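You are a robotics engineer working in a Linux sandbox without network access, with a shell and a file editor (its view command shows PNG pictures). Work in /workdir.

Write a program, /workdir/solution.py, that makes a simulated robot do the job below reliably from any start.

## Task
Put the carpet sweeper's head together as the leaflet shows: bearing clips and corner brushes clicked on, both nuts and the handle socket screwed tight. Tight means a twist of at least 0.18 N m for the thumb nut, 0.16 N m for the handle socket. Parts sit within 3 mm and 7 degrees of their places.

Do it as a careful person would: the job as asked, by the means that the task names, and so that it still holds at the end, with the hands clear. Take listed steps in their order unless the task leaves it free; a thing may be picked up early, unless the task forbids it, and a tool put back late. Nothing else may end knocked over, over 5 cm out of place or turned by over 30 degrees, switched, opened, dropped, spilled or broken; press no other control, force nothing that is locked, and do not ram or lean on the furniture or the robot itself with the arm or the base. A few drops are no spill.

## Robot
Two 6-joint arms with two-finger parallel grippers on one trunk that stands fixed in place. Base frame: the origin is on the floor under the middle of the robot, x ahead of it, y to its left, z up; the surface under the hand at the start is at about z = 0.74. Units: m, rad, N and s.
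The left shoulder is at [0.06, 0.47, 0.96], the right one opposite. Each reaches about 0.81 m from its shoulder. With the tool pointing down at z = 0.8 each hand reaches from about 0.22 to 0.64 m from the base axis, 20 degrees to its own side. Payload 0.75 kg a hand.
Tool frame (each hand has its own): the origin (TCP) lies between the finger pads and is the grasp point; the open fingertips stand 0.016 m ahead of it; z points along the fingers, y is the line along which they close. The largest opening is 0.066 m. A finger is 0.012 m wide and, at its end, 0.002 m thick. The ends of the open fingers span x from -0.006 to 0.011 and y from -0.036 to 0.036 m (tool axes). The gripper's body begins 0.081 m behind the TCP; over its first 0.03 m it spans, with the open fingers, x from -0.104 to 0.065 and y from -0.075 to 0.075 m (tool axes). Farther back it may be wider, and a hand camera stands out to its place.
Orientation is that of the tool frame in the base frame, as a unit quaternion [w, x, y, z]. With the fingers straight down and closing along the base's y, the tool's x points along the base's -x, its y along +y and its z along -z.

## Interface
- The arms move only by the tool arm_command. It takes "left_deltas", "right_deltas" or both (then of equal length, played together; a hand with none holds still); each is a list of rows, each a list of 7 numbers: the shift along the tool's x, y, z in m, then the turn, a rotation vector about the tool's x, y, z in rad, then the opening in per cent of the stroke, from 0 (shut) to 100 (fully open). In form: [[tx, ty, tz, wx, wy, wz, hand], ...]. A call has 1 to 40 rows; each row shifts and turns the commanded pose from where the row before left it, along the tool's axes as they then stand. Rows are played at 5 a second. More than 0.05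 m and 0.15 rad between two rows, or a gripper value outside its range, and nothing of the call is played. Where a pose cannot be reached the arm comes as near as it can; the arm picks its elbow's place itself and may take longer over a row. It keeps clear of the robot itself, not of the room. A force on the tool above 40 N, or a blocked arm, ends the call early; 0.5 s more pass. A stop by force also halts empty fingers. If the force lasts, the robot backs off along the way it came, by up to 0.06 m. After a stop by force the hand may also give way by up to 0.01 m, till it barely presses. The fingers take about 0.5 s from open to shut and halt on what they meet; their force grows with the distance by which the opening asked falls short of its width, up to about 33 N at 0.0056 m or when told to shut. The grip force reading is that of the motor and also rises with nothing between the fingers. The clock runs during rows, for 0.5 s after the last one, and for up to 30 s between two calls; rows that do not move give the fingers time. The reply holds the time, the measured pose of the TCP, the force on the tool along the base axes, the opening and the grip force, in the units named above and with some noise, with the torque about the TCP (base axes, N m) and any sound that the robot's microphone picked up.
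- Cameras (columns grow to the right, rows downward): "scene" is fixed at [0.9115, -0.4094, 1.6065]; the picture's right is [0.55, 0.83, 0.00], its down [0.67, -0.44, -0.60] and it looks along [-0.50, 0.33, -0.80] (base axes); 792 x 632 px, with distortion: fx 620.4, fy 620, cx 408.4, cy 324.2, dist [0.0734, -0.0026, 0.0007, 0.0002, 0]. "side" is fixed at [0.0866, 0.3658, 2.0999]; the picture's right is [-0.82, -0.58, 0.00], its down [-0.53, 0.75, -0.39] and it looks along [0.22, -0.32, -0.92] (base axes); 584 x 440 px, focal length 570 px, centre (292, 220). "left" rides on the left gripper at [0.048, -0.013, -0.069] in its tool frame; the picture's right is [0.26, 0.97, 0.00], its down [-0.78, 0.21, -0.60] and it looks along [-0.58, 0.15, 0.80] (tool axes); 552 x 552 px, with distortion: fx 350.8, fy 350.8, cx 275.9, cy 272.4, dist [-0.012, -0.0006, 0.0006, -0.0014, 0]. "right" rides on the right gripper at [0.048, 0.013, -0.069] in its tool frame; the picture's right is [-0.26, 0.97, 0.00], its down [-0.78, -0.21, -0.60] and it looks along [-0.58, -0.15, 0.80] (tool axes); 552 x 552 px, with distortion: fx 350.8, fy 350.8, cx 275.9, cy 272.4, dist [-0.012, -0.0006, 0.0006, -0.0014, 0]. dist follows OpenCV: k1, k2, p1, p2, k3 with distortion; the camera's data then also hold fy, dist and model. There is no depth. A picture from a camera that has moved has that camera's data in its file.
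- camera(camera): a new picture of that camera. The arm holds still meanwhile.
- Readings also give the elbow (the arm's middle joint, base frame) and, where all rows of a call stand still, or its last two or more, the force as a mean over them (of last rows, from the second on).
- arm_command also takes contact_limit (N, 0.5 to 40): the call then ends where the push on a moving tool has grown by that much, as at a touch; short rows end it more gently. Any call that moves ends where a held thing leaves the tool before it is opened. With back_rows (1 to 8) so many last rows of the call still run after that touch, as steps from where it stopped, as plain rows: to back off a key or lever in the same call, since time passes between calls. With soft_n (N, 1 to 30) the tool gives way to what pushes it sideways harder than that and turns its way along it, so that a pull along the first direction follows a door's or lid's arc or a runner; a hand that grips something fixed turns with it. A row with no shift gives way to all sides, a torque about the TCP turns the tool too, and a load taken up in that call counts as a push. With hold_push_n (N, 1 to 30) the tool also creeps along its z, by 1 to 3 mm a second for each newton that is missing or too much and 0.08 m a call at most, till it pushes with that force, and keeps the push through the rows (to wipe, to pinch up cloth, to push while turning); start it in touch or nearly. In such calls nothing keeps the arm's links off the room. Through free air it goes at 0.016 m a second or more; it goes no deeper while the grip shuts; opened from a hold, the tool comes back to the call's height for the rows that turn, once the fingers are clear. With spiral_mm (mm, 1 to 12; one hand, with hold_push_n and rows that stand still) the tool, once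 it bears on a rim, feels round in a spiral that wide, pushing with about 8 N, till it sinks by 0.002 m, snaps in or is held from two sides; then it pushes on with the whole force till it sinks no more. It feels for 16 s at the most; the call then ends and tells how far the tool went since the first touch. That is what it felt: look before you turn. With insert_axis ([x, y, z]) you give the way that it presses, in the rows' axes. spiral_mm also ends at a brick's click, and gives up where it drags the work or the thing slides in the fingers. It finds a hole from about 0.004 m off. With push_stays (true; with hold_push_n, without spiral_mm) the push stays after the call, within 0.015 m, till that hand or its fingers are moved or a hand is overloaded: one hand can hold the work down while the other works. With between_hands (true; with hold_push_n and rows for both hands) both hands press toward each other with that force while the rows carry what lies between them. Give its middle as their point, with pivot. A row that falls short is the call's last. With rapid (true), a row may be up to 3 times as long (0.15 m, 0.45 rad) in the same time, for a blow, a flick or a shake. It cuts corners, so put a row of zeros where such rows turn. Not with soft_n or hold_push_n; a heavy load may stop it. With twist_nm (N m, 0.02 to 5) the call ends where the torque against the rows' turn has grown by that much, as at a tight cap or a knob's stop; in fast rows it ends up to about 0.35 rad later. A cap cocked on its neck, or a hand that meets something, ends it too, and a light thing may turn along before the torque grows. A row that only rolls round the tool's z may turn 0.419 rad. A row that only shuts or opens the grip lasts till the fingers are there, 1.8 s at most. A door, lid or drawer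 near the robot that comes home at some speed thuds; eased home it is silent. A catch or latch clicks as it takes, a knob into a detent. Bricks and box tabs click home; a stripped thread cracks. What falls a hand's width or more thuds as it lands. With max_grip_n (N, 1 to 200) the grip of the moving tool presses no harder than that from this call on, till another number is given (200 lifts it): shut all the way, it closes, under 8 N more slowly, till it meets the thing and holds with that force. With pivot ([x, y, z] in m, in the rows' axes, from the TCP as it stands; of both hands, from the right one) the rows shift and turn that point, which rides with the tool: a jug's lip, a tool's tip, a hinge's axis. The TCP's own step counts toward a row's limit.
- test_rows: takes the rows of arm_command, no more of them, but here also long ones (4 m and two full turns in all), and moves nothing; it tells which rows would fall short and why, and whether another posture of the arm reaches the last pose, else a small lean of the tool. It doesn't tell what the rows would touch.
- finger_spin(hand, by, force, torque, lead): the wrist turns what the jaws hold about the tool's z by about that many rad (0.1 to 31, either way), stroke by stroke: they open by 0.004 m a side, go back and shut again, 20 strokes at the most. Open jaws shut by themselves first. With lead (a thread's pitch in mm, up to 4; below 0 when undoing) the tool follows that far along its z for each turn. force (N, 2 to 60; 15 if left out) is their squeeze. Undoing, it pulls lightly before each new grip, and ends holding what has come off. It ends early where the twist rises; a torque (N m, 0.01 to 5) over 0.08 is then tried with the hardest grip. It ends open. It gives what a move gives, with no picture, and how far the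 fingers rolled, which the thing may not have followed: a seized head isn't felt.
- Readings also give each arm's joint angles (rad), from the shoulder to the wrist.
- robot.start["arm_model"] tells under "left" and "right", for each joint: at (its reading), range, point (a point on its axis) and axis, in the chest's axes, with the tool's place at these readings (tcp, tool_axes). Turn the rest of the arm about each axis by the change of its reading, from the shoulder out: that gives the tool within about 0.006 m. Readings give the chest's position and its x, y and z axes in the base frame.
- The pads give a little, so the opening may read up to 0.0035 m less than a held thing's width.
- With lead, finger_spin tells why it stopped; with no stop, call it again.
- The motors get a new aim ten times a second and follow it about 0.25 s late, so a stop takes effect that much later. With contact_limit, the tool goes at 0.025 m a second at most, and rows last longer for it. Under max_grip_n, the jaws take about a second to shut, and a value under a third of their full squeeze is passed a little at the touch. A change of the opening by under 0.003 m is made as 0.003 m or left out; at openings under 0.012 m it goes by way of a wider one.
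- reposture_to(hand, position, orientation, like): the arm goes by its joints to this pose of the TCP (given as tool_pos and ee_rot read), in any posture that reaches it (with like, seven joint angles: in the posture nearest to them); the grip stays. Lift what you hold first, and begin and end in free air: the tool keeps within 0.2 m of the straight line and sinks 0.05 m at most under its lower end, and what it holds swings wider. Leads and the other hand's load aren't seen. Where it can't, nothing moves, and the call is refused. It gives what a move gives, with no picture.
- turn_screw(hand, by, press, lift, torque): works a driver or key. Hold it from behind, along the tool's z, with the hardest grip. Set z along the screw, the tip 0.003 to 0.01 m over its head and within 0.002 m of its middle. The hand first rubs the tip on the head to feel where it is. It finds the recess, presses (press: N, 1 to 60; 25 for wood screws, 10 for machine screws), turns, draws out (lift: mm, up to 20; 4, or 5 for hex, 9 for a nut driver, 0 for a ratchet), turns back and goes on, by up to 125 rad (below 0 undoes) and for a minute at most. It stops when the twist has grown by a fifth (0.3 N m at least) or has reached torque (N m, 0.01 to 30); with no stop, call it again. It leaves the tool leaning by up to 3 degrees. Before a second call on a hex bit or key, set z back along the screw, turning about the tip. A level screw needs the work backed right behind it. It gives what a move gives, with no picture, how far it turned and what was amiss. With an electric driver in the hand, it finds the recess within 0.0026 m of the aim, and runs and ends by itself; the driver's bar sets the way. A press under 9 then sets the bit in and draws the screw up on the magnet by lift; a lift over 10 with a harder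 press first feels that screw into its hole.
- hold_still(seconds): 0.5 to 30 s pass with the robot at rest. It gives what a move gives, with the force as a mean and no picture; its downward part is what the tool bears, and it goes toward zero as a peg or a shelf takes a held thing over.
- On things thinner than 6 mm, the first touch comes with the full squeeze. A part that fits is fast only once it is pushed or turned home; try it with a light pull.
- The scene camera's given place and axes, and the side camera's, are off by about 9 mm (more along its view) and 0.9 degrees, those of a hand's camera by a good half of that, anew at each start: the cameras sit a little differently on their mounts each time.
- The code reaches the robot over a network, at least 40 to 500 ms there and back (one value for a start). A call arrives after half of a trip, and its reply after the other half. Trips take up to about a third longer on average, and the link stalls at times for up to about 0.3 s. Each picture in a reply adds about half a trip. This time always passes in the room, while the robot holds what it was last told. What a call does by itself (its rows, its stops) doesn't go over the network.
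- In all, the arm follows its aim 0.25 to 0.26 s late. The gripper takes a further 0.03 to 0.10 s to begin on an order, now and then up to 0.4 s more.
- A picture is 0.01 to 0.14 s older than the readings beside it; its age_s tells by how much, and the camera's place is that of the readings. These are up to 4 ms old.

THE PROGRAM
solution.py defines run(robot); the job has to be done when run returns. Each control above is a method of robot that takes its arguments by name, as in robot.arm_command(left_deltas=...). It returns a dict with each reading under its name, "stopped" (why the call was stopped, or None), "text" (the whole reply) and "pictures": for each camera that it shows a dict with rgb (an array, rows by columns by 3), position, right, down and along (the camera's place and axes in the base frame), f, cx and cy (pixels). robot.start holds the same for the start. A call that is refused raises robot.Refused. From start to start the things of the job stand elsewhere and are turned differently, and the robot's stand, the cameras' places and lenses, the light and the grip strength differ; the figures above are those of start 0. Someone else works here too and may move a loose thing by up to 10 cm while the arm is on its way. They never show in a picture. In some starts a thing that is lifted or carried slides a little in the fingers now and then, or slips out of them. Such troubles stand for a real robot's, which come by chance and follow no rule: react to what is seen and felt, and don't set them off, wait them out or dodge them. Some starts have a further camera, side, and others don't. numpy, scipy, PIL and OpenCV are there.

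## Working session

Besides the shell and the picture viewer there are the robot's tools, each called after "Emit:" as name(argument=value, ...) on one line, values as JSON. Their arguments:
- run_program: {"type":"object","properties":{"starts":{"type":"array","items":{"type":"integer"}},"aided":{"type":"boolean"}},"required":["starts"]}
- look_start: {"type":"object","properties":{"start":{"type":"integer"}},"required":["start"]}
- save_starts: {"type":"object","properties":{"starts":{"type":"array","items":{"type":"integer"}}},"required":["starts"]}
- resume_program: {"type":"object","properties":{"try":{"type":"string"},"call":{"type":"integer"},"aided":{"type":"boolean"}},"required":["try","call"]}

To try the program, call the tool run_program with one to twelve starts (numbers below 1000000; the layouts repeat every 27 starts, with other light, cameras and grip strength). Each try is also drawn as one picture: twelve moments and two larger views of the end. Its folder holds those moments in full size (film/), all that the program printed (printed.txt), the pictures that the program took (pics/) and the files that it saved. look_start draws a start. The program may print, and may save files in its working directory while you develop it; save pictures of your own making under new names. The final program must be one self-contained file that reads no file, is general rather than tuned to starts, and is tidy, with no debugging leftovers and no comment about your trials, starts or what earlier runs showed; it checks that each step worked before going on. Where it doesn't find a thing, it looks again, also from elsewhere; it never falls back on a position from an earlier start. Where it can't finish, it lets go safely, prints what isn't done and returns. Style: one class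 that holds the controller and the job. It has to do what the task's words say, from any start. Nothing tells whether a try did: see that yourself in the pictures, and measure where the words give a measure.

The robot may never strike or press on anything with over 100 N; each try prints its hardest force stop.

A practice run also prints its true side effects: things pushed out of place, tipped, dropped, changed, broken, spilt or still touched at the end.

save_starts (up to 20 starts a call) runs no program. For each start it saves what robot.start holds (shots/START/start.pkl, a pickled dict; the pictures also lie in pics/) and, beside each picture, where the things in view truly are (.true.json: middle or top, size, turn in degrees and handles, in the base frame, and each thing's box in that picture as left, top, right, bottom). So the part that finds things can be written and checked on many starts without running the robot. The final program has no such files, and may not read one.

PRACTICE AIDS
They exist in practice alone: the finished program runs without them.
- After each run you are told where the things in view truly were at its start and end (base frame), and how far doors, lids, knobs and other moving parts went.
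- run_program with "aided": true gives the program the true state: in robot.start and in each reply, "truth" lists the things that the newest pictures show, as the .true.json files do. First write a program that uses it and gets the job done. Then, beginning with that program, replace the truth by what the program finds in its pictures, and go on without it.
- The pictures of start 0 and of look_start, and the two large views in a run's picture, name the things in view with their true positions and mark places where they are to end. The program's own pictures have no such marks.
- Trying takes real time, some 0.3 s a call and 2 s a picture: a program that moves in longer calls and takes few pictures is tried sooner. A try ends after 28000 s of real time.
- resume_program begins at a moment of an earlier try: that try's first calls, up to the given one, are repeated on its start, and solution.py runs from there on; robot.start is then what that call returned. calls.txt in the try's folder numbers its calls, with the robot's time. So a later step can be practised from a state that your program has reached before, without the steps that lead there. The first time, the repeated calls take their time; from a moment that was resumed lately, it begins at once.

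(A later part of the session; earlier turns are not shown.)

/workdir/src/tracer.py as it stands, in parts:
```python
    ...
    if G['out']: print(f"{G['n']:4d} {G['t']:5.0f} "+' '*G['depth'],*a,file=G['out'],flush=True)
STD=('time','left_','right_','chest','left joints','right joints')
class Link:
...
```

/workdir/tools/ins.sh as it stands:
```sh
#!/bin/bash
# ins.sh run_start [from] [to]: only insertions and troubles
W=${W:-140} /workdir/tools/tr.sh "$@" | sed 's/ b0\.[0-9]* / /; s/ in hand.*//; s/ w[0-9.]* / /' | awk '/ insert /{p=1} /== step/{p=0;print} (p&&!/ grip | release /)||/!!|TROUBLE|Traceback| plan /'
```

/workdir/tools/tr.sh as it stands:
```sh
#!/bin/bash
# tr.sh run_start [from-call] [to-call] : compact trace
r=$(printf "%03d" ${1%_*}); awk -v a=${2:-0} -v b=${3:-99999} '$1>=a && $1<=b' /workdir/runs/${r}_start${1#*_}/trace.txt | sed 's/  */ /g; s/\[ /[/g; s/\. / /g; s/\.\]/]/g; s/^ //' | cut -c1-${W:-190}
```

```bash
cd /workdir; grep -h "== step" runs/023_start7/trace.txt | awk '{printf "%s:%s ", $5,$7}'; echo; grep -h "== step" runs/023_start0/trace.txt | awk '{printf "%s:%s ", $5,$7}'; echo;  grep -h "== step" runs/023_start5/trace.txt | awk '{printf "%s:%s ", $5,$7}'; echo; a=$(grep "== step 14 " runs/023_start7/trace.txt | awk '{print $7}'); tools/tr.sh 23_7 $a | cut -c1-160
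```

```text
1:49 2:135 3:159 4:180 5:268 6:287 7:307 8:326 9:348 10:370 11:394 12:437 13:460 14:484 15:511 16:540 recent:last): 
1:50 2:136 3:161 4:226 5:320 6:344 7:365 8:387 9:409 10:433 11:457 12:500 13:524 14:550 15:623 16:651 recent:last): 
1:51 2:138 3:162 4:183 5:220 6:275 7:295 8:317 9:337 10:362 11:384 12:408 13:500 14:613 recent:last): 
484 814 see r b0.74 f0.52 comb s0.82 err [-0.7 -1 0.4] [0.2 0.1 0.1] wheel:0.44
484 814 == step 14 call 484
484 814 install brush [-80 127 26]
484 814 plan brush@[-154 -258 11]t0 r>[-80 127 26]SEAT lean 0 0 goal tilt 0 cpu 0.4
484 814 pick brush@[-154 -258 11]t0 r>[-80 127 26]SEAT
486 819 see r b0.73 f0.76 brush s0.74 [-153.6 -257.2 11 ] t0
487 821 shift r miss [-0.9 -2.2 -0.5] F [2 1 4] w33.9 
488 821 see r b0.79 f0.74 brush s0.75 [-153.6 -257.4 11 ] t0
489 823 shift r miss [-0.8 -1.1 -0.4] F [-3 -2 4] w33.9 
490 823 see r b0.78 f0.69 brush s0.74 [-153.6 -257.3 11 ] t0
491 824 shift r miss [0 0.3 -0.3] F [-5 -3 2] w33.9 
492 824 see r b0.78 f0.69 brush s0.73 [-153.5 -257.2 11 ] t0
493 826 grip r 0.0 -> 16.8
494 828 shift r miss [0.5 -1.2 0.7] F [1 -1 -7] w16.8 
494 828 insert brush@[-154 -258 37]t0 r>[-80 127 26]SEAT
496 835 see r b0.69 f0.71 brush s0.63 err [1.3 -2.7 32 ] [2.6 -0.2 -0.1] in hand [4.2 -0.1 15.1] wheel:0.28
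497 837 shift r miss [1.1 -1.9 -2.3] F [-8 -13 0] w16.8 [1.2 -2.1 12.2] [-0.4 -0.3 -0.2]
498 837 see r b0.64 f0.70 brush s0.69 err [0.8 -2.3 12.1] [-0.2 -0.4 -0.3] in hand [4.1 -0.2 15.3]
499 838 shift r miss [0.4 -2.1 -1.2] F [-10 -12 1] w16.8 [0.5 -2.2 13.2] [-0.6 -0.3 -0.3]
500 838 see r b0.65 f0.70 brush s0.68 err [0.5 -2.4 13.2] [-0.5 -0.4 -0.3] in hand [4.1 -0.2 15.4]
501 840 shift r miss [0.9 -1.3 4.2] F [-7 -13 6] w16.8 [0.9 -1.4 10.4] [-0.4 -0.3 -0.3]
502 840 see r b0.62 f0.58 brush s0.69 err [0.9 -1.5 10.1] [-0.4 -0.3 -0.2] in hand [4 -0.2 15.4]
502 840 feel right brush@[-80 125 36]t0 [-80 127 26] 0.0103 0.0020
504 849 shift r miss [-0.1 0.5 0.8] F [-10 -13 4] w16.8 [-0 0.5 0.8] [-0.1 -0.2 -0.1]
504 849 press right [-80 124 42] 14
505 852 press right [-80 124 42] 24
506 854 press right [-80 124 42] 32
508 857 see r b0.62 f0.67 brush s0.69 err [-0.8 -1.9 -0.6] [-0.4 -0.1 0.1] in hand [4 -0.3 15.5]
508 857 release brush@[-81 125 25]t0 r>[-80 127 26]SEAT 
509 858 grip r 28.0 -> 27.6
510 861 shift r miss [0.5 -1.1 0.7] F [0 -0 -5] w27.6 
511 861 see r b0.68 f0.66 brush s0.72 err [-1 -2 -1.1] [0.4 -0.3 0.1] roller:0.38 wheel:0.40
511 861 == step 15 call 511
511 861 install brush [-80 -127 26]
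511 861 plan brush@[-153 -330 11]t0 r>[-80 -127 26]SEAT lean 0 0 goal tilt 0 cpu 0.5
511 861 pick brush@[-153 -330 11]t0 r>[-80 -127 26]SEAT
513 867 see r b0.68 f0.00 brush s0.71 [-153.7 -329.7 11 ] t0
514 869 shift r miss [0 -0.7 0.3] F [4 0 8] w33.6 
515 869 see r b0.82 f0.00 brush s0.69 [-153.7 -329.7 11 ] t0
516 870 shift r miss [0.5 -1 4.4] F [5 1 6] w33.6 
517 870 see r b0.86 f0.00 brush s0.70 [-153.7 -329.7 11 ] t0
518 872 shift r miss [0.2 -0.4 4.3] F [5 0 8] w33.6 
519 872 see r b0.85 f0.00 brush s0.59 [-153.5 -329.6 11 ] t0
520 873 grip r 0.0 -> 16.5
521 875 shift r miss [-0.2 -0.5 3.2] F [0 0 -7] w16.5 
521 875 insert brush@[-153 -331 39]t1 r>[-80 -127 26]SEAT
523 880 see r b0.71 f0.28 brush s0.67 err [1.8 -3.1 37.4] [-0.1 3.1 -0.6] in hand [3.9 -0.2 19.3] wheel:0.14 pan:0.35
524 882 shift r miss [1.6 -2.8 3.3] F [1 0 4] w16.5 [1.6 -2.8 17.8] [-0.2 0 -0.7]
525 882 see r b0.74 f0.32 brush s0.65 err [1.7 -3.2 17.8] [-0.2 0.3 -0.7] in hand [3.9 -0.2 19.5] wheel:0.14 pan:0.13
526 884 shift r miss [0.8 -1.6 1.8] F [2 0 3] w16.5 [0.7 -1.6 16.3] [-0.2 0 -0.8]
527 884 see r b0.75 f0.35 brush s0.67 err [0.8 -1.8 16.2] [-0.2 -0 -0.8] in hand [3.9 -0.2 19.5] pan:0.16
528 886 shift r miss [0.2 -1.5 0.7] F [1 -1 4] w16.5 [0.2 -1.6 9.9] [-0.3 -0 -0.7]
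529 888 shift r miss [0.7 -1.5 3.7] F [0 -1 10] w16.5 [0.8 -1.5 6.5] [-0.2 -0.3 -0.7]
530 888 see r b0.77 f0.24 brush s0.67 err [0.7 -1.6 6.5] [-0.2 0 -0.7] in hand [3.9 -0.2 19.6] pan:0.20
530 888 feel right brush@[-79 -129 32]t0 [-80 -127 26] 0.0065 0.0020
532 897 shift r miss [0.3 -1.2 3 ] F [-4 -4 3] w16.5 [0.3 -1.2 3 ] [-0.2 0.1 -0.5]
533 897 see r b0.77 f0.58 brush s0.71 err [0.7 -0.9 2.8] [-0.3 3.3 -0.6] in hand [4 -0.3 20.1] pan:0.32
533 897 press right [-78 -127 46] 14
534 900 press right [-78 -127 46] 24
535 902 press right [-78 -127 46] 32
537 904 see r b0.77 f0.40 brush s0.68 err [-0.4 -1 1.7] [-0.4 0.6 -1 ] in hand [4 -0.2 20.1]
537 904 release brush@[-80 -128 28]t1 r>[-80 -127 26]SEAT 
538 906 grip r 28.0 -> 28.5
539 908 shift r miss [1 -1 4.4] F [-0 -1 -6] w28.5 
540 908 see r b0.76 f0.61 brush s0.71 err [-0.4 -0.4 1.3] [-0.3 1.8 -1 ] wheel:0.27
540 908 == step 16 call 540
540 908 install hood [0 0 48]
540 908 plan hood@[15 326 24]t0 l>[-18 278 24] lean 0 0 goal tilt 0 cpu 0.9
540 908 pick hood@[15 326 24]t0 l>[-18 278 24]
542 916 see l b0.79 f0.00 hood s0.83 [14.9 325.6 24.5] t0
543 918 shift l miss [1.1 0.2 0.6] F [2 -2 4] w49.8 
544 918 see l b0.76 f0.00 hood s0.81 [14.8 325.6 24.5] t0
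545 920 shift l miss [0.1 -0.3 0.3] F [2 -1 4] w49.8 
546 920 see l b0.78 f0.00 hood s0.80 [14.8 325.5 24.5] t0
547 922 grip l 0.0 -> 33.3
548 924 shift l miss [-2.4 0.8 -2.1] F [-1 1 -7] w33.3 
548 924 put hood@[12 326 47]t0 l>[-18 278 24]
550 932 see l b0.00 f0.00 hood s0.78 [-18.3 278.8 48.6] t0 in hand [3.7 0.2 30.2]
551 934 shift l miss [-0.9 -0.5 -1 ] F [2 -2 2] w33.3 
552 934 see l b0.79 f0.00 hood s0.80 [-18.8 277.5 28.6] t0 in hand [3.7 0.3 30.2]
553 936 shift l miss [-0.8 -0.3 0.8] F [-2 -1 4] w33.3 
553 936 release hood@[-19 278 25]t0 l>[-18 278 24]
554 937 grip l 44.0 -> 44.4
555 939 shift l miss [-0.4 0.5 1.8] F [-1 1 -5] w44.4 
556 939 see l b0.82 f0.00 hood s0.81 [-18.8 277.8 24.1] t1
556 939 plan hood@[-19 278 24]t1 r>[-162 -274 24] lean 46 45 goal tilt 0 cpu 0.9
556 939 pick hood@[-19 278 24]t1 r>[-162 -274 24]
559 952 see r b0.73 f0.00 hood s0.82 [-18.5 278.4 24.5] t0
560 954 shift r miss [5.7 -4.1 0.9] F [-6 -13 4] w50.4 
561 954 see r b0.76 f0.00 hood s0.80 [-18.4 278.5 24.5] t0
562 956 shift r miss [3.5 -0.8 1.6] F [-6 -15 4] w50.4 
563 956 see r b0.00 f0.00 hood s0.79 [-18.4 278.6 24.5] t0
564 958 shift r miss [3.8 -0.9 1.8] F [3 7 6] w50.4 
565 958 see r b0.00 f0.00 hood s0.78 [-18.3 278.7 24.5] t0
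566 960 grip r 0.0 -> 33.3
567 961 shift r miss [-1.2 -2.6 -6.1] F [2 2 -7] w33.3 
567 961 put hood@[-19 275 43]t1 r>[-162 -274 24]
570 972 see r b0.00 f0.00 hood s0.35 [-161.9 -275.4 124 ] t0 in hand [-11.4 -0 25.3]
571 975 !! arm_command stops so far: 1, the hardest at 42 N | stopped in row 9 (right hand): the force on the tool passed its limit at 42 N (the readings are fr
572 976 !! reposture_to stops so far: 1, the hardest at 42 N
572 976 TROUBLE an arm fell short
573 978 !! arm_command stops so far: 1, the hardest at 42 N
573 978 shift r miss [0.2 0.2 -0.8] F [0 1 -7] w33.3 
573 978 put hood@[-161 -278 122]t0 r>[-18 279 24]
574 987 !! arm_command stops so far: 1, the hardest at 42 N
575 989 !! arm_command stops so far: 1, the hardest at 42 N
576 989 see r b0.00 f0.00 hood s0.14 [-10.5 284.8 76.3] t3 in hand [-11.4 -0 25.3]
577 991 !! arm_command stops so far: 1, the hardest at 42 N
577 991 shift r miss [10.4 8.7 43.9] F [7 8 17] w33.3 
578 991 see r b0.00 f0.00 hood s0.16 [-6.8 289.1 74.3] t5 in hand [-11.4 -0 25.3]
579 996 !! arm_command stops so far: 1, the hardest at 42 N
579 996 shift r miss [8 12.9 46.2] F [11 18 19] w33.3 
579 996 release hood@[-9 294 71]t5 r>[-18 279 24]
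580 997 !! arm_command stops so far: 1, the hardest at 42 N
580 997 grip r 44.0 -> 44.4
581 1001 !! arm_command stops so far: 1, the hardest at 42 N
581 1001 shift r miss [-2.4 1.6 3.5] F [2 6 -4] w44.4 
582 1001 see r b0.67 f0.00 hood s0.22 [-9.2 293.3 71.4] t5
582 1001 seek None
582 1001 install hood [0 0 48]
582 1001 plan hood@[-9 293 71]t5 r>[-154 -274 24] lean 50 45 goal tilt 0 cpu 0.7
582 1001 pick hood@[-9 293 71]t5 r>[-154 -274 24]
583 1004 !! arm_command stops so far: 1, the hardest at 42 N
584 1004 see r b0.00 f0.00 hood s0.28 [-9.2 293.3 71.4] t5
584 1004 TROUBLE the hood is not where it was
584 1004 seek [-9 293 71]
585 1012 !! arm_command stops so far: 1, the hardest at 42 N
586 1015 !! arm_command stops so far: 1, the hardest at 42 N
587 1015 see l b0.48 f0.78 
587 1015 stock cpu 0.8 hood[30 333 25]:1.61
587 1015 examine hood [30 333 25]
588 1018 !! arm_command stops so far: 1, the hardest at 42 N
589 1018 see l b0.52 f0.74 roller:0.43
589 1018 adopt hood [30 332 24] 
589 1018 install hood [0 0 48]
589 1018 plan hood@[30 332 24]t0 l>[-18 278 24] lean 0 0 goal tilt 0 cpu 0.9
589 1018 pick hood@[30 332 24]t0 l>[-18 278 24]
590 1024 !! arm_command stops so far: 1, the hardest at 42 N
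591 1024 see l b0.58 f0.00 hood s0.80 [29.9 332.2 24.5] t0
592 1026 !! arm_command stops so far: 1, the hardest at 42 N
592 1026 shift l miss [0.7 1.5 -2.2] F [1 0 3] w50.1 
593 1026 see l b0.00 f0.00 hood s0.78 [29.9 332.3 24.5] t0
594 1027 !! arm_command stops so far: 1, the hardest at 42 N
594 1027 shift l miss [0.4 0.4 -1.2] F [-2 1 5] w50.1 
595 1027 see l b0.00 f0.00 hood s0.80 [29.9 332.3 24.5] t0
596 1029 !! arm_command stops so far: 1, the hardest at 42 N
596 1029 shift l miss [-1 1.1 -1 ] F [1 0 -4] w50.1 
597 1029 see l b0.00 f0.00 hood s0.80 [30 332.3 24.5] t0
598 1031 !! arm_command stops so far: 1, the hardest at 42 N
598 1031 grip l 0.0 -> 33.3
599 1032 !! arm_command stops so far: 1, the hardest at 42 N
599 1032 shift l miss [0.2 0.3 -0.4] F [-3 2 -6] w33.3 
599 1032 put hood@[29 334 49]t1 l>[-18 278 24]
600 1034 !! arm_command stops so far: 1, the hardest at 42 N
601 1034 see l b0.00 f0.00 hood s0.77 [-17.4 278.6 46.7] t0 in hand [3.4 0 29.9]
602 1036 !! arm_command stops so far: 1, the hardest at 42 N
602 1036 shift l miss [-0.4 0.4 -2.9] F [1 -2 2] w33.3 
603 1036 see l b0.80 f0.00 hood s0.78 [-18.6 278.6 26.8] t0 in hand [3.5 0.1 29.8]
604 1038 !! arm_command stops so far: 1, the hardest at 42 N
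604 1038 shift l miss [-1 0.6 0 ] F [-10 8 3] w33.3 
604 1038 release hood@[-19 279 24]t1 l>[-18 278 24]
605 1040 !! arm_command stops so far: 1, the hardest at 42 N
605 1040 grip l 44.0 -> 44.4
606 1042 !! arm_command stops so far: 1, the hardest at 42 N
606 1042 shift l miss [-0.2 0.1 -0.5] F [-2 1 -5] w44.4 
607 1042 see l b0.82 f0.00 hood s0.80 [-18.9 279 24.5] t0
607 1042 plan hood@[-19 279 24]t0 r>[-162 -274 24] lean 45 45 goal tilt 0 cpu 0.9
607 1042 pick hood@[-19 279 24]t0 r>[-162 -274 24]
608 1047 !! arm_command stops so far: 1, the hardest at 42 N
609 1054 !! arm_command stops so far: 1, the hardest at 42 N
610 1054 see r b0.78 f0.00 hood s0.78 [-18.8 279.5 24.5] t0
611 1056 !! arm_command stops so far: 1, the hardest at 42 N
611 1056 shift r miss [0.1 -0.3 -0.6] F [-7 -14 4] w50.4 
612 1056 see r b0.77 f0.00 hood s0.78 [-18.7 279.6 24.5] t0
613 1058 !! arm_command stops so far: 1, the hardest at 42 N
613 1058 shift r miss [0.1 0.9 1.2] F [-6 -13 5] w50.4 
614 1058 see r b0.00 f0.00 hood s0.75 [-18.7 279.6 24.5] t0
615 1059 !! arm_command stops so far: 1, the hardest at 42 N
615 1059 shift r miss [-0.2 1.1 1.4] F [4 9 -1] w50.4 
616 1059 see r b0.00 f0.00 hood s0.75 [-18.7 279.7 24.5] t0
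617 1061 !! arm_command stops so far: 1, the hardest at 42 N
617 1061 grip r 0.0 -> 33.3
618 1064 !! arm_command stops so far: 1, the hardest at 42 N | stopped in row 6 (right hand): the held thing left the tool; the commanded pose is now the measur
619 1065 !! reposture_to stops so far: 1, the hardest at 42 N
619 1065 TROUBLE an arm fell short
620 1066 !! arm_command stops so far: 1, the hardest at 42 N
620 1066 grip r 8.0 -> 8.1
621 1068 !! arm_command stops so far: 1, the hardest at 42 N
621 1068 shift r miss [-0 1.1 3.6] F [1 -1 -4] w8.1 
621 1068 seek [-19 279 51]
622 1069 !! arm_command stops so far: 1, the hardest at 42 N
623 1069 see r b0.71 f0.75 
623 1069 stock cpu 0.8 hood[-20 279 25]:1.67
623 1069 examine hood [-20 279 25]
624 1079 !! arm_command stops so far: 1, the hardest at 42 N
625 1082 !! arm_command stops so far: 1, the hardest at 42 N
626 1082 see l b0.67 f0.66 pan:0.40
626 1082 adopt hood [-20 279 24] 
626 1082 install hood [0 0 48]
626 1082 plan hood@[-20 279 24]t0 r>[-154 -274 24] lean 45 45 goal tilt 0 cpu 0.7
626 1082 pick hood@[-20 279 24]t0 r>[-154 -274 24]
627 1087 !! arm_command stops so far: 1, the hardest at 42 N
628 1095 !! arm_command stops so far: 1, the hardest at 42 N
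629 1095 see r b0.81 f0.00 hood s0.79 [-20.1 278.7 24.5] t0
630 1097 !! arm_command stops so far: 1, the hardest at 42 N
630 1097 shift r miss [-0.6 -0.4 -0.9] F [-3 -8 4] w49.5 
631 1097 see r b0.63 f0.00 hood s0.76 [-20 278.7 24.5] t0
632 1099 !! arm_command stops so far: 1, the hardest at 42 N
632 1099 shift r miss [-0.1 0.7 1.6] F [-6 -13 6] w49.5 
633 1099 see r b0.00 f0.00 hood s0.76 [-20 278.8 24.5] t0
634 1100 !! arm_command stops so far: 1, the hardest at 42 N
634 1100 shift r miss [0.7 0.7 1.5] F [1 4 4] w49.5 
635 1100 see r b0.00 f0.00 hood s0.76 [-20 278.8 24.5] t0
636 1102 !! arm_command stops so far: 1, the hardest at 42 N
636 1102 grip r 0.0 -> 33.3
637 1104 !! arm_command stops so far: 1, the hardest at 42 N | stopped in row 6 (right hand): the held thing left the tool; the commanded pose is now the measur
638 1105 !! reposture_to stops so far: 1, the hardest at 42 N
638 1105 TROUBLE an arm fell short
639 1106 !! arm_command stops so far: 1, the hardest at 42 N
639 1106 grip r 8.0 -> 8.1
640 1108 !! arm_command stops so far: 1, the hardest at 42 N
640 1108 shift r miss [-0.5 1.2 3.8] F [3 6 -4] w8.1 
640 1108 seek [-20 278 51]
641 1115 !! arm_command stops so far: 1, the hardest at 42 N
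642 1118 !! arm_command stops so far: 1, the hardest at 42 N
643 1118 see l b0.67 f0.71 
643 1118 stock cpu 0.6 hood[-21 278 24]:1.60
643 1118 examine hood [-21 278 24]
644 1122 !! arm_command stops so far: 1, the hardest at 42 N
645 1122 see l b0.70 f0.75 
645 1122 adopt hood [-21 278 24] 
645 1122 install hood [0 0 48]
645 1122 plan hood@[-21 278 24]t0 r>[-162 -274 24] lean 45 45 goal tilt 0 cpu 0.8
645 1122 pick hood@[-21 278 24]t0 r>[-162 -274 24]
646 1127 !! arm_command stops so far: 1, the hardest at 42 N
647 1135 !! arm_command stops so far: 1, the hardest at 42 N
648 1135 see r b0.79 f0.00 hood s0.77 [-21.1 277.7 24.5] t0
649 1137 !! arm_command stops so far: 1, the hardest at 42 N
649 1137 shift r miss [-0.4 1.8 0.6] F [0 3 2] w49.5 
650 1137 see r b0.74 f0.00 hood s0.80 [-21.1 277.8 24.5] t0
651 1139 !! arm_command stops so far: 1, the hardest at 42 N
651 1139 shift r miss [-0.5 0.6 1.5] F [-0 0 4] w49.5 
652 1139 see r b0.00 f0.00 hood s0.75 [-21.1 277.8 24.5] t0
653 1140 !! arm_command stops so far: 1, the hardest at 42 N
653 1140 shift r miss [-0.3 0.5 1.6] F [0 1 4] w49.5 
654 1140 see r b0.00 f0.00 hood s0.75 [-21 277.9 24.5] t0
655 1142 !! arm_command stops so far: 1, the hardest at 42 N
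655 1142 grip r 0.0 -> 33.3
656 1144 !! arm_command stops so far: 1, the hardest at 42 N
656 1144 shift r miss [-0.9 -0.9 -4.4] F [7 16 -8] w33.3 
656 1144 put hood@[-22 277 45]t0 r>[-162 -274 24]
657 1153 !! arm_command stops so far: 1, the hardest at 42 N
658 1154 !! arm_command stops so far: 1, the hardest at 42 N
659 1154 see r b0.00 f0.00 hood s0.37 [-158.6 -274.3 118.2] t1 in hand [-10.3 -0 25.8]
660 1157 !! arm_command stops so far: 2, the hardest at 46 N | stopped in row 7 (right hand): the force on the tool passed its limit at 46 N (the readings are f
661 1158 !! reposture_to stops so far: 2, the hardest at 46 N
661 1158 TROUBLE an arm fell short
662 1160 !! arm_command stops so far: 2, the hardest at 46 N
662 1160 shift r miss [-0.2 0.1 -0.4] F [-1 -1 -6] w33.3 
662 1160 put hood@[-159 -276 123]t0 r>[-21 278 24]
663 1169 !! arm_command stops so far: 2, the hardest at 46 N
664 1171 !! arm_command stops so far: 2, the hardest at 46 N
665 1171 see r b0.00 f0.00 hood s0.14 [-10.9 285 84.1] t4 in hand [-10.3 -0 25.8]
666 1174 !! arm_command stops so far: 2, the hardest at 46 N
666 1174 shift r miss [13.6 9.4 48.8] F [9 9 18] w33.6 
667 1174 see r b0.00 f0.00 hood s0.22 [-6.2 289.2 79.4] t5 in hand [-10.3 -0 25.8]
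668 1179 !! arm_command stops so far: 2, the hardest at 46 N
668 1179 shift r miss [10 13 46.9] F [12 18 17] w33.3 
668 1179 release hood@[-10 293 72]t6 r>[-21 278 24]
669 1180 !! arm_command stops so far: 2, the hardest at 46 N
669 1180 grip r 44.0 -> 44.4
670 1184 !! arm_command stops so far: 2, the hardest at 46 N
670 1184 shift r miss [-1.7 1.5 1.4] F [1 0 -5] w44.4 
671 1184 see r b0.66 f0.00 hood s0.13 [-10 292.9 72.1] t6
671 1184 seek [-20 278 51]
671 1184 install hood [0 0 48]
671 1184 plan hood@[-10 293 72]t6 r>[-162 -274 24] lean 50 45 goal tilt 0 cpu 0.8
671 1184 pick hood@[-10 293 72]t6 r>[-162 -274 24]
672 1186 !! arm_command stops so far: 2, the hardest at 46 N
673 1186 see r b0.00 f0.00 hood s0.29 [-10 292.9 72.1] t6
673 1186 TROUBLE the hood is not where it was
673 1186 Traceback (most recent call last): | b,i+1,G['n']),f'snap/step{i+1}.pkl'); say('== step',i+1,'call',G['n']) | File "/workdir/src/work.py", line 246, in
```

```bash
cd /workdir; for s in 7 0 5; do echo start $s; for n in 1 2 3 4 6 10 12 14 16; do [ -f runs/023_start$s/snap/step$n.pkl ] && echo -n "$n:$(date -r runs/023_start$s/snap/step$n.pkl +%H:%M:%S) "; done; echo; ls -l --time-style=full-iso runs/023_start$s/ | awk '{print $7,$9}' | cut -c1-8,19- | tr '\n' ' '; echo; done; du -sh runs; df -h /workdir | tail -1
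sed -i "s/STD=('time',/STD=('stops so far','time',/" src/tracer.py
sed -i 's#| sed .s/  \*/ /g;#| grep -v "the hardest at [0-9]* N$" &#' tools/tr.sh; cat tools/tr.sh
```

```text
start 7
1:01:18:26 2:01:21:18 3:01:23:58 4:01:24:38 6:01:28:32 10:01:31:08 12:01:33:04 14:01:34:57 16:01:37:28 
  00:00:00 calls.txt 01:44:00 film 00:00:00 film.png 01:43:16 mech.pkl 01:43:16 pics 01:43:17 printed.txt 01:43:17 snap 01:16:28 solution.py 01:43:17 trace.txt 
start 0
1:01:18:18 2:01:21:03 3:01:23:05 4:01:25:04 6:01:29:12 10:01:31:37 12:01:33:28 14:01:35:15 16:01:39:44 
  00:00:00 calls.txt 02:32:12 film 00:00:00 film.png 02:30:51 mech.pkl 02:30:52 pics 02:30:52 printed.txt 02:30:52 snap 01:16:30 solution.py 02:30:52 trace.txt 
start 5
1:01:18:31 2:01:21:19 3:01:23:32 4:01:24:16 6:01:27:59 10:01:31:00 12:01:32:24 14:01:49:35 
  00:00:00 calls.txt 02:12:37 film 00:00:00 film.png 02:11:51 mech.pkl 02:11:50 pics 02:11:51 printed.txt 02:11:50 snap 01:16:29 solution.py 02:11:51 trace.txt 
4.0G	runs
/dev/vda        252G  5.8G   76G   8% /
#!/bin/bash
# tr.sh run_start [from-call] [to-call] : compact trace
r=$(printf "%03d" ${1%_*}); awk -v a=${2:-0} -v b=${3:-99999} '$1>=a && $1<=b' /workdir/runs/${r}_start${1#*_}/trace.txt | grep -v "the hardest at [0-9]* N$" | sed 's/  */ /g; s/\[ /[/g; s/\. / /g; s/\.\]/]/g; s/^ //' | cut -c1-${W:-190}
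```

```bash
cd /workdir; W=130 tools/ins.sh 23_0 161 226; echo; W=130 tools/ins.sh 23_0 550 760
```

```text
161 289 == step 3 call 161
161 289 plan roller@[60 -310 25]t0 r>[-0 -0 27]SEAT lean 0 0 goal tilt 0 cpu 0.0
169 301 insert roller@[59 -310 60]t0 r>[-0 -0 27]SEAT
172 309 see r f0.68 roller s0.78 err [-0.5 -1.3 36.2] [0.2 0.4 -0 ]
173 312 shift r miss [-0.4 -1.3 -1.4] F [2 0 4] [-0.4 -1.3 12.6] [-0 0.3 0.1]
174 312 see r f0.66 roller s0.79 err [-0.2 -2.1 12.8] [0.2 0.3 0.1]
175 313 shift r miss [-0.4 -1 -1.5] F [-9 -6 0] [-0.5 -1 12.5] [-0.1 0.5 0 ]
176 313 see r f0.65 roller s0.81 err [-0.3 -1.2 12.8] [0.1 0.5 0.1]
177 315 shift r miss [1.3 0.8 1.7] F [-5 -3 2] [1.3 0.8 7.5] [-0 -0 0.1]
178 317 shift r miss [0.3 0.7 1.4] F [2 1 2] [0.3 0.7 1.9] [-0.1 -0.1 0.3]
179 318 shift r miss [1 0.7 2.8] F [-2 -1 4] [1 0.8 0.8] [0.1 -0.3 0.2]
180 318 see r f0.64 roller s0.85 err [0.4 -0.5 0.6] [0.8 -0.2 0.3]
181 318 see r f0.65 roller s0.85 err [0.2 -1.2 0.6] [1 -0.3 0.3]
183 322 shift r miss [0.7 0.9 2.4] F [-0 -0 -4] 
184 322 see r f0.66 roller s0.73 err [0.2 -0.9 2 ] [0.5 -0.2 0.2] pan:0.21
184 322 TROUBLE the roller does not sit right
184 322 seek None
184 322 install roller [0 0 27]
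184 322 plan roller@[0 -1 29]t1 r>[-0 -0 27]SEAT lean 1 0 goal tilt 0 cpu 0.0
184 322 pick roller@[0 -1 29]t1 r>[-0 -0 27]SEAT
186 324 see r f0.66 roller s0.69 err [0.2 -1 2.2] [0.4 -0.2 0.2]
187 326 shift r miss [0.2 -0.7 -0.1] F [2 1 3] 
188 326 see r f0.68 roller s0.83 err [0.2 -0.2 1 ] [0.6 -0.2 0.1]
189 328 shift r miss [-0.5 0 -0.6] F [2 2 4] 
190 328 see r f0.67 roller s0.86 err [0.2 0.2 0.7] [0.6 -0.2 0.1]
192 332 shift r miss [-0.5 -0.3 1.3] F [-1 0 -5] [-1.3 -0.1 42 ] [0.8 0.1 -0.3]
192 332 insert roller@[-1 -0 69]t1 r>[-0 -0 27]SEAT
194 333 see r f0.67 roller s0.82 err [-0.2 -1 36.1] [-0.4 0.4 -0.2]
195 335 shift r miss [-1.3 -0.8 -0.9] F [-0 0 2] [-1.3 -0.8 13.1] [-0.3 0.2 -0.2]
196 335 see r f0.69 roller s0.85 err [-1.1 -0.9 13.2] [-0.3 0.2 -0.1]
197 337 shift r miss [-0.7 -0.4 -1.4] F [-10 -6 0] [-0.8 -0.4 12.6] [-0.3 0.2 -0.1]
198 337 see r f0.67 roller s0.84 err [-0.6 -0.6 12.7] [-0.2 0.3 -0 ]
199 339 shift r miss [0.3 0 -0.1] F [-7 -3 2] [0.2 -0 5.6] [-0.3 0.5 0 ]
200 340 shift r miss [0.4 0.3 2.8] F [-9 -4 4] [0.5 0.3 1.4] [-0 -0.2 -0 ]
201 342 shift r miss [0.4 0.3 3 ] F [-9 -6 5] [0.4 0.3 1 ] [-0 -0 -0.1]
202 342 see r f0.65 roller s0.86 err [-0.2 -0.3 1 ] [0.6 -0.1 -0.1]
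203 342 see r f0.65 roller s0.86 err [-0.3 -0.8 1 ] [0.7 -0.1 -0.1]
205 346 shift r miss [1.3 0.7 2.8] F [-1 -0 -4] 
206 346 see r f0.64 roller s0.80 err [-0.3 -0.6 2 ] [0.5 -0.1 -0.2]
206 346 TROUBLE the roller does not sit right
206 346 seek None
206 346 install roller [0 0 27]
206 346 plan roller@[-0 -1 29]t0 r>[-0 -0 27]SEAT lean 0 0 goal tilt 0 cpu 0.0
206 346 pick roller@[-0 -1 29]t0 r>[-0 -0 27]SEAT
208 348 see r f0.65 roller s0.69 err [-0.3 -0.4 2.1] [0.4 -0.1 -0.2] pan:0.39
209 350 shift r miss [-2.1 -1.3 -2.7] F [-6 -3 2] 
210 350 see r f0.66 roller s0.85 err [-0.2 0.2 1.2] [0.5 -0.1 -0.2]
211 352 shift r miss [-0.4 -0.5 -0.6] F [-7 -4 2] 
212 352 see r f0.66 roller s0.85 err [-0.2 0.6 1 ] [0.4 -0.1 -0.2]
214 356 shift r miss [0.7 0.3 0.9] F [-2 1 -6] [0.3 0.9 41.9] [0.5 0.2 -0.6]
214 356 insert roller@[0 1 69]t0 r>[-0 -0 27]SEAT
216 357 see r f0.69 roller s0.78 err [0.7 -0.9 38 ] [-0.3 0.3 0.2]
217 359 shift r miss [-0.3 -0.7 -0.1] F [2 1 2] [-0.3 -0.7 13.9] [-0.2 0 -0.2]
218 359 see r f0.66 roller s0.83 err [-0.2 -0.7 13.9] [-0.2 0.1 -0.2]
219 362 shift r miss [-0.3 -0.8 -1.1] F [-0 -0 2] [-0.3 -0.8 5.8] [-0.4 0.2 -0.1]
220 363 shift r miss [0.6 -0.3 2.4] F [-8 -5 5] [0.6 -0.4 1.3] [-0.3 -0 0.2]
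221 364 shift r miss [1.2 0.4 3 ] F [-0 -1 10] [1.2 0.4 1 ] [-0.1 -0.3 0.1]
222 364 see r f0.66 roller s0.80 err [0.7 0.1 1 ] [0 -0.3 0.1]
223 364 see r f0.66 roller s0.81 err [0.6 -0.1 1 ] [0.1 -0.3 0 ]
225 369 shift r miss [0.8 1.3 2.8] F [1 0 -4] 
226 369 see r f0.65 roller s0.76 err [0.7 -0.4 1.2] [0.5 -0.3 0.1]
226 369 == step 4 call 226
226 369 plan clip@[-107 -164 4]t90 r>[46 -314 4] lean 0 0 goal tilt 90 cpu 1.9

550 857 == step 14 call 550
550 857 plan brush@[-179 -218 11]t0 r>[-80 127 26]SEAT lean 0 0 goal tilt 0 cpu 0.4
560 870 insert brush@[-181 -219 36]t0 r>[-80 127 26]SEAT
562 874 see r f0.60 brush s0.61 err [-1.5 -2.7 33.1] [-0.7 3.2 0.2]
563 876 shift r miss [-3 -4.1 -2.1] F [3 2 4] [-3.2 -4.1 12.5] [-0.2 0.6 -0.1]
564 876 see r f0.65 brush s0.58 err [-2.9 -3.6 12.3] [-0.3 0.7 -0.1]
565 878 shift r miss [-2.5 -3 -2.6] F [-7 -9 1] [-2.6 -3.1 12 ] [-0.3 0.5 -0.1]
566 878 see r f0.62 brush s0.59 err [-2.5 -3.1 12 ] [-0.4 0.6 -0.1]
567 880 shift r miss [-0.6 -0.5 0.8] F [-4 -4 3] [-0.7 -0.6 5.8] [-0 0.2 -0 ]
568 881 shift r miss [-0.7 -0.9 1.5] F [-3 -2 6] [-0.8 -0.9 1.5] [-0.1 0.2 0 ]
568 881 press right [-78 128 41] 14
569 884 press right [-78 128 41] 24
570 886 press right [-78 128 41] 32
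572 889 see r f0.33 brush s0.63 err [-0.8 -1.9 -9.1] [-1.9 4.6 0.2]
574 893 shift r miss [-1.4 -2.8 0.8] F [-2 -1 -6] 
575 893 see r f0.53 brush s0.65 err [0.7 -1.8 -4.4] [-1.1 5.5 -1.1] pan:0.35
575 893 TROUBLE the brush does not sit right
575 893 seek None
575 893 install brush [-80 127 26]
575 893 plan brush@[-79 125 22]t6 r>[-80 127 26]SEAT lean 6 0 goal tilt 0 cpu 0.5
575 893 pick brush@[-79 125 22]t6 r>[-80 127 26]SEAT
577 895 see r f0.60 brush s0.68 err [0.2 -1.8 -3.3] [-1.2 5.3 -1 ] pan:0.31
578 897 shift r miss [0.8 -0.7 2.5] F [2 2 3] 
579 897 see r f0.63 brush s0.62 err [-0.1 -1.8 -2.4] [-1.2 4.8 -2.3] pan:0.30
580 899 shift r miss [-1.3 -2.4 -1.6] F [3 1 3] 
581 899 see r f0.60 brush s0.62 err [-0.1 -1.7 -2 ] [-1.2 4.5 -3.1] pan:0.00
582 901 shift r miss [-1.7 -1.3 -2.9] F [-2 -3 2] 
583 901 see r f0.59 brush s0.63 err [-0.2 -1.7 -1.8] [-1.2 4.3 -4.2] pan:0.11
585 904 shift r miss [-0.9 -1.3 1.4] F [-1 -0 -4] [-1 -3.5 34.6] [-1.3 4.5 -3.2]
585 904 insert brush@[-81 124 61]t5 r>[-80 127 26]SEAT
587 906 see r f0.46 brush s0.65 err [-0.8 -1.4 37 ] [-0.3 0.6 0.1]
588 908 shift r miss [-1.8 -2.3 -1.3] F [3 2 3] [-1.9 -2.4 13.2] [-0.4 0.4 0.1]
589 908 see r f0.44 brush s0.62 err [-2.3 -2.4 12.8] [-0.5 0.5 0.1]
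590 909 shift r miss [-1.8 -2.8 -2.6] F [-6 -6 2] [-1.9 -2.9 11.9] [-0.7 0.4 0.2]
591 909 see r f0.47 brush s0.66 err [-1.8 -2.9 12.1] [-0.7 0.4 0.2]
592 911 shift r miss [-1.3 -1.9 -1.9] F [-4 -6 2] [-1.3 -2 3.2] [-0.7 0.4 0.1]
593 913 shift r miss [-0.6 -1.1 0.1] F [-4 -4 4] [-0.7 -1.2 0.1] [-0.4 0.3 0.1]
593 913 press right [-78 128 38] 14
594 915 press right [-78 128 38] 24
595 918 press right [-78 128 38] 32
597 920 see r f0.34 brush s0.66 err [-0.9 -1.5 -8.9] [-1.8 4.7 0.1]
599 924 shift r miss [-1.1 -0.9 1.5] F [-1 -0 -5] 
600 924 see r f0.58 brush s0.62 err [1.1 -1.3 -4.6] [-1.2 5.4 0.4] pan:0.30
600 924 TROUBLE the brush does not sit right
600 924 seek None
600 924 install brush [-80 127 26]
600 924 plan brush@[-79 126 21]t6 r>[-80 127 26]SEAT lean 6 0 goal tilt 0 cpu 0.6
600 924 pick brush@[-79 126 21]t6 r>[-80 127 26]SEAT
602 926 see r f0.65 brush s0.66 err [0.4 -1.2 -3.1] [-1.1 5.4 -0.4] pan:0.32
603 929 shift r miss [-1.5 -2.4 -1.5] F [-7 -8 3] 
604 929 see r f0.67 brush s0.69 err [0.2 -1.1 -2.2] [-1.1 4.9 -1.5] pan:0.30
605 930 shift r miss [0.9 0.2 1.4] F [2 2 4] 
606 930 see r f0.65 brush s0.64 err [0.1 -1.1 -1.6] [-1.1 4.5 -2.4]
608 934 shift r miss [-1.7 -1 -0.1] F [0 1 -5] [-1.7 -1.9 33.2] [-1.1 4.7 -1.8]
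608 934 insert brush@[-82 125 59]t5 r>[-80 127 26]SEAT
610 936 see r f0.55 brush s0.62 err [-2.1 -2.2 36.5] [0.1 0.1 -0.1]
611 938 shift r miss [-2.7 -2 -2.9] F [-4 -5 2] [-2.9 -2.2 11.7] [-0.4 0.5 -0 ]
612 938 see r f0.50 brush s0.61 err [-2.6 -1.8 11.9] [-0.4 0.3 -0.1]
613 939 shift r miss [-2.1 -1.7 -2.8] F [-9 -9 2] [-2.2 -1.7 11.8] [-0.3 0.4 0 ]
614 939 see r f0.50 brush s0.61 err [-2.2 -1.7 11.8] [-0.3 0.3 0 ]
615 941 shift r miss [-1.4 -1.7 -0.3] F [-7 -6 3] [-1.6 -1.8 4.6] [-0.3 0.4 0.1]
616 943 shift r miss [-1 -1.3 0.3] F [-8 -8 5] [-1.1 -1.4 0.4] [-0.3 0.4 0.1]
616 943 press right [-76 128 40] 14
617 945 press right [-76 128 40] 24
618 948 press right [-76 128 40] 32
620 950 see r f0.45 brush s0.66 err [-1 -1.8 -0.2] [-1.2 3.8 0.1]
622 954 shift r miss [-0.8 -0.6 0.5] F [-0 -1 -5] 
623 954 see r f0.59 brush s0.70 err [-0.7 -1.7 -0.2] [-1.5 4.1 0 ] pan:0.35
623 954 == step 15 call 623
623 954 plan brush@[-105 -378 11]t0 r>[-80 -127 26]SEAT lean 0 0 goal tilt 0 cpu 0.6
633 968 insert brush@[-105 -378 37]t1 r>[-80 -127 26]SEAT
635 973 see r f0.45 brush s0.61 err [-1.1 -2 32.6] [-1.6 2.8 0.3]
636 975 shift r miss [-1.4 -0.7 2.4] F [2 0 17] [-1.5 -0.8 16.9] [-0.2 0.3 0 ]
637 975 see r f0.44 brush s0.61 err [-1.7 -0.8 16.6] [-0.3 0.5 0.1]
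638 976 shift r miss [-0.1 -0.3 1.9] F [-2 0 9] [-0.2 -0.2 16.4] [0.1 0.2 0.2]
639 976 see r f0.45 brush s0.64 err [-0.2 -0.3 16.4] [-0.1 0.6 0.3]
640 979 shift r miss [0.5 -1.7 -1.4] F [3 1 4] [0.4 -1.7 8 ] [0.1 0.2 0.1]
641 980 shift r miss [1.1 -1.3 4.6] F [-1 -4 20] [1.2 -1.3 5.6] [0.1 -0.2 -0.2]
642 980 see r f0.36 brush s0.63 err [1.2 -1.3 5.6] [-2.3 3.9 -0.2]
642 980 feel right brush@[-79 -128 32]t5 [-80 -127 26] 0.0070 0.0020
643 988 !! arm_command heard: snap
644 989 shift r miss [0.1 -1.1 4.7] F [-6 -4 18] [0.2 -1.1 4.7] [0.2 -0.5 0.3]
645 989 see r f0.27 brush s0.65 err [0.3 -1.3 4.4] [-2.1 3.5 0.3]
645 989 feel right brush@[-80 -128 30]t4 [-80 -127 26] 0.0056 0.0030
647 998 shift r miss [-0 -0.5 1 ] F [4 1 3] [0.1 -0.5 1 ] [0 -0.4 0.1]
648 998 see r f0.61 brush s0.65 err [0.6 -0.2 -0.1] [-1.9 3.6 0.1]
650 1002 shift r miss [-0.9 -1 2 ] F [2 0 -6] 
651 1002 see r f0.64 brush s0.75 err [0.2 -0.3 -0.5] [-1.7 3.5 -0.2]
651 1002 == step 16 call 651
651 1002 plan hood@[11 301 24]t0 l>[-42 294 24] lean 15 15 goal tilt 0 cpu 0.9
669 1026 plan hood@[-42 294 24]t0 r>[-0 -0 49]SEAT lean 30 30 goal tilt 0 cpu 0.8
680 1048 insert hood@[-43 292 44]t1 r>[-0 -0 49]SEAT
682 1051 see r f0.00 hood s0.75 err [-3.5 -0.8 81.1] [-0.2 0.3 -0.2]
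683 1054 shift r miss [-1.9 -1.7 -0.9] F [2 2 1] [-2.2 -1.7 37 ] [-0.1 0.5 0.1]
684 1054 see r f0.00 hood s0.75 err [-2.2 -1.7 36.9] [-0.1 0.5 0.1]
685 1055 shift r miss [-2.1 -1.6 -2.5] F [-5 -4 0] [-2.4 -1.7 35.4] [-0.2 0.5 0.1]
686 1055 see r f0.00 hood s0.75 err [-2.4 -1.7 35.4] [-0.2 0.5 0.1]
686 1055 feel right hood@[-3 -2 84]t1 [0 0 48] 0.0355 0.0014
688 1063 see r f0.00 hood s0.74 err [-1.2 -1.1 29.2] [-0.2 0.4 -0.3]
689 1065 shift r miss [-0.3 0.5 0.3] F [-2 -1 1] [-0.5 0.5 22.4] [-0.1 0.4 0 ]
690 1066 shift r miss [-1.6 -1.4 -0.8] F [2 3 1] [-1.7 -1.5 14.5] [-0.2 0.2 0.1]
691 1068 shift r miss [-1.1 -1 -0.9] F [-4 -2 1] [-1.3 -1.2 6.5] [-0.3 0.4 -0 ]
692 1070 shift r miss [0.4 0.4 2.8] F [-2 0 4] [0.4 0.4 2.3] [0.1 -0.1 -0.1]
693 1071 shift r miss [0.5 0.4 4.2] F [1 3 10] [0.6 0.5 2.3] [0.2 -0.2 -0 ]
694 1071 see r f0.00 hood s0.72 err [0.5 0.6 2.3] [0.2 -0.1 -0 ]
694 1071 feel right hood@[0 1 51]t0 [0 0 48] 0.0030 0.0020
696 1079 shift r miss [-0.5 0.6 4.5] F [-2 0 8] [-0.4 0.8 2.5] [0.4 -0.3 0 ]
697 1079 see r f0.00 hood s0.70 err [-0.4 0.8 2.5] [0.4 -0.2 0.1]
697 1079 feel right hood@[-1 1 51]t0 [0 0 48] 0.0035 0.0030
699 1088 shift r miss [0 0.3 4.6] F [-0 0 8] [0.3 0.3 2.7] [0.2 -0.6 0 ]
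700 1088 see r f0.00 hood s0.72 err [-0.4 0.2 2.5] [0 -0.1 0.4]
701 1090 shift r miss [-2.4 -1 -2 ] F [-0 -1 -8] [-2.5 -1.2 35.9] [-0.4 0.3 0 ]
702 1090 see r f0.00 hood s0.74 err [-2.2 -1.2 35.9] [-0.4 0.1 -0 ]
703 1092 shift r miss [-2 -0.9 -1.6] F [-6 -6 -1] [-2.2 -1.1 36.4] [-0.2 0.4 0 ]
704 1092 see r f0.00 hood s0.74 err [-2.1 -1.1 36.4] [-0.2 0.4 0 ]
704 1092 feel right hood@[-2 -1 85]t0 [0 0 48] 0.0355 0.0019
706 1099 see r f0.00 hood s0.74 err [-2.5 -1 28.5] [-0.2 0.3 -0.2]
707 1101 shift r miss [-1.4 0.4 -1.4] F [-4 -3 2] [-1.6 0.3 20.1] [-0.1 0.4 -0.1]
708 1102 shift r miss [0.3 0.1 0.7] F [1 1 2] [0.3 0.1 13.8] [-0 0 -0.2]
709 1104 shift r miss [-2.1 -1.1 -1.6] F [-4 -2 1] [-2.2 -1.3 5.1] [-0.4 0.3 0.2]
710 1106 shift r miss [0.1 0 4.2] F [-6 -4 7] [0.3 0 2.4] [-0.1 -0.3 -0 ]
711 1106 see r f0.00 hood s0.72 err [0.1 -0.1 2.4] [-0 -0.2 0 ]
711 1106 feel right hood@[-0 -0 51]t0 [0 0 48] 0.0028 0.0020
713 1114 shift r miss [-0.5 0.4 4.5] F [-7 -5 8] [-0.3 0.6 2.5] [0.3 -0.3 0.1]
714 1114 see r f0.00 hood s0.71 err [-0.4 0.6 2.5] [0.3 -0.3 0.1]
714 1114 feel right hood@[-1 1 51]t0 [0 0 48] 0.0036 0.0030
716 1123 shift r miss [-0.7 0.6 4.5] F [-8 -5 7] [-0.6 0.8 2.5] [0.3 -0.3 0.3]
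717 1123 see r f0.00 hood s0.72 err [-0.6 0.7 2.5] [0.3 -0.3 0.3]
718 1125 shift r miss [-2.5 -0.9 -2.2] F [-1 -1 -8] [-2.7 -0.9 35.7] [-0.1 0.4 0.1]
719 1125 see r f0.00 hood s0.73 err [-2.7 -0.9 35.7] [-0.1 0.4 0.2]
720 1126 shift r miss [-1.2 -0.6 -0 ] F [-5 -4 -0] [-1.4 -0.7 37.9] [-0.1 0.4 0.1]
721 1126 see r f0.00 hood s0.73 err [-1.4 -0.7 37.9] [-0.1 0.4 0.2]
721 1126 feel right hood@[-2 -1 87]t0 [0 0 48] 0.0355 0.0024
723 1134 see r f0.00 hood s0.74 err [-2.1 -1.1 29.8] [-0.1 0.2 0 ]
724 1136 shift r miss [-1.5 -0.1 -0.4] F [-4 -3 1] [-1.6 -0.2 22.3] [-0.2 0.3 0.1]
725 1137 shift r miss [0.4 0.3 1.6] F [-0 2 3] [0.4 0.3 16.9] [0.1 0.1 -0.3]
726 1139 shift r miss [-1.6 -0.9 -1.2] F [1 2 2] [-1.7 -1 8.6] [-0.2 0.2 -0.1]
727 1141 shift r miss [-1.2 -0.8 0.8] F [-8 -5 5] [-1.2 -1 2.4] [-0.3 0.1 -0.1]
728 1142 shift r miss [0.1 0.2 4.3] F [-7 -4 8] [0.1 0.1 2.3] [-0.2 -0.2 0.1]
729 1142 see r f0.00 hood s0.72 err [-0 0.1 2.4] [-0.1 -0.1 0.1]
729 1142 feel right hood@[-0 0 51]t0 [0 0 48] 0.0029 0.0020
731 1150 shift r miss [-0.1 -0.1 4.5] F [-4 -4 8] [0 0.1 2.6] [0.4 -0.3 0.1]
732 1150 see r f0.00 hood s0.72 err [-0.1 0.1 2.6] [0.4 -0.3 0.1]
732 1150 feel right hood@[-0 0 51]t0 [0 0 48] 0.0037 0.0030
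734 1159 shift r miss [-0.6 0.2 4.6] F [-9 -7 7] [-0.4 0.4 2.7] [0.4 -0.4 0.2]
735 1159 see r f0.00 hood s0.71 err [-0.4 0.4 2.7] [0.4 -0.3 0.2]
736 1161 shift r miss [-2.6 -1.5 -1.3] F [0 -0 -8] [-2.6 -1.7 36.7] [-0.4 0.1 0.2]
737 1161 see r f0.00 hood s0.73 err [-2.7 -1.7 36.7] [-0.4 0.1 0.2]
738 1162 shift r miss [-2.5 -1.9 -1 ] F [-3 -2 0] [-2.7 -2.1 36.9] [-0.5 0.3 0.5]
739 1162 see r f0.00 hood s0.73 err [-2.8 -2.1 36.9] [-0.5 0.4 0.5]
739 1162 feel right hood@[-3 -2 86]t1 [0 0 48] 0.0355 0.0029
741 1170 see r f0.00 hood s0.73 err [-2.9 -1.6 28.8] [-0.3 0.4 0.1]
742 1172 shift r miss [-1.1 -0.4 -0.6] F [-3 -2 1] [-1.2 -0.4 21.2] [-0.1 0.2 0.1]
743 1173 shift r miss [0.1 0.9 0.9] F [-1 1 2] [0.1 0.9 15.1] [-0 0 0.1]
744 1175 shift r miss [-1.8 -1.3 -0.9] F [1 2 2] [-1.8 -1.4 7.1] [-0.2 0.1 0.1]
745 1177 shift r miss [-0.8 -0.3 2.5] F [-4 -2 6] [-0.6 -0.4 2.7] [-0.1 -0.3 0.1]
746 1178 shift r miss [-0.2 -0.2 4.5] F [-6 -4 6] [-0.1 -0.2 2.6] [-0 -0.3 0.2]
747 1178 see r f0.00 hood s0.72 err [-0.2 -0.3 2.6] [-0 -0.3 0.2]
747 1178 feel right hood@[-1 -0 51]t0 [0 0 48] 0.0031 0.0020
749 1186 shift r miss [-0.5 0.2 4.6] F [-6 -5 8] [-0.3 0.4 2.7] [0.3 -0.4 0.3]
750 1186 see r f0.00 hood s0.71 err [-0.3 0.4 2.7] [0.3 -0.3 0.3]
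750 1186 feel right hood@[-1 0 51]t0 [0 0 48] 0.0038 0.0030
752 1195 shift r miss [-0.9 0.5 4.6] F [-9 -5 8] [-0.7 0.7 2.7] [0.3 -0.6 0.1]
753 1195 see r f0.00 hood s0.70 err [-0.8 0.6 2.7] [0.3 -0.5 0.1]
753 1195 TROUBLE the hood does not go in
754 1198 shift r miss [-3.3 -2 -1.9] F [0 -1 -7] [-4.1 -1.3 80.8] [0.4 -0.4 0.3]
754 1198 put hood@[-4 -1 129]t1 r>[-42 294 24]
756 1202 see r f0.00 hood s0.79 [-45.5 291.7 48.5] t1
757 1204 shift r miss [-2.1 -1.5 -1.8] F [-3 -5 2] 
758 1204 see r f0.00 hood s0.78 [-44.7 292.2 27.7] t0
759 1206 shift r miss [-2.3 -2 0.3] F [-11 -15 6] 
```

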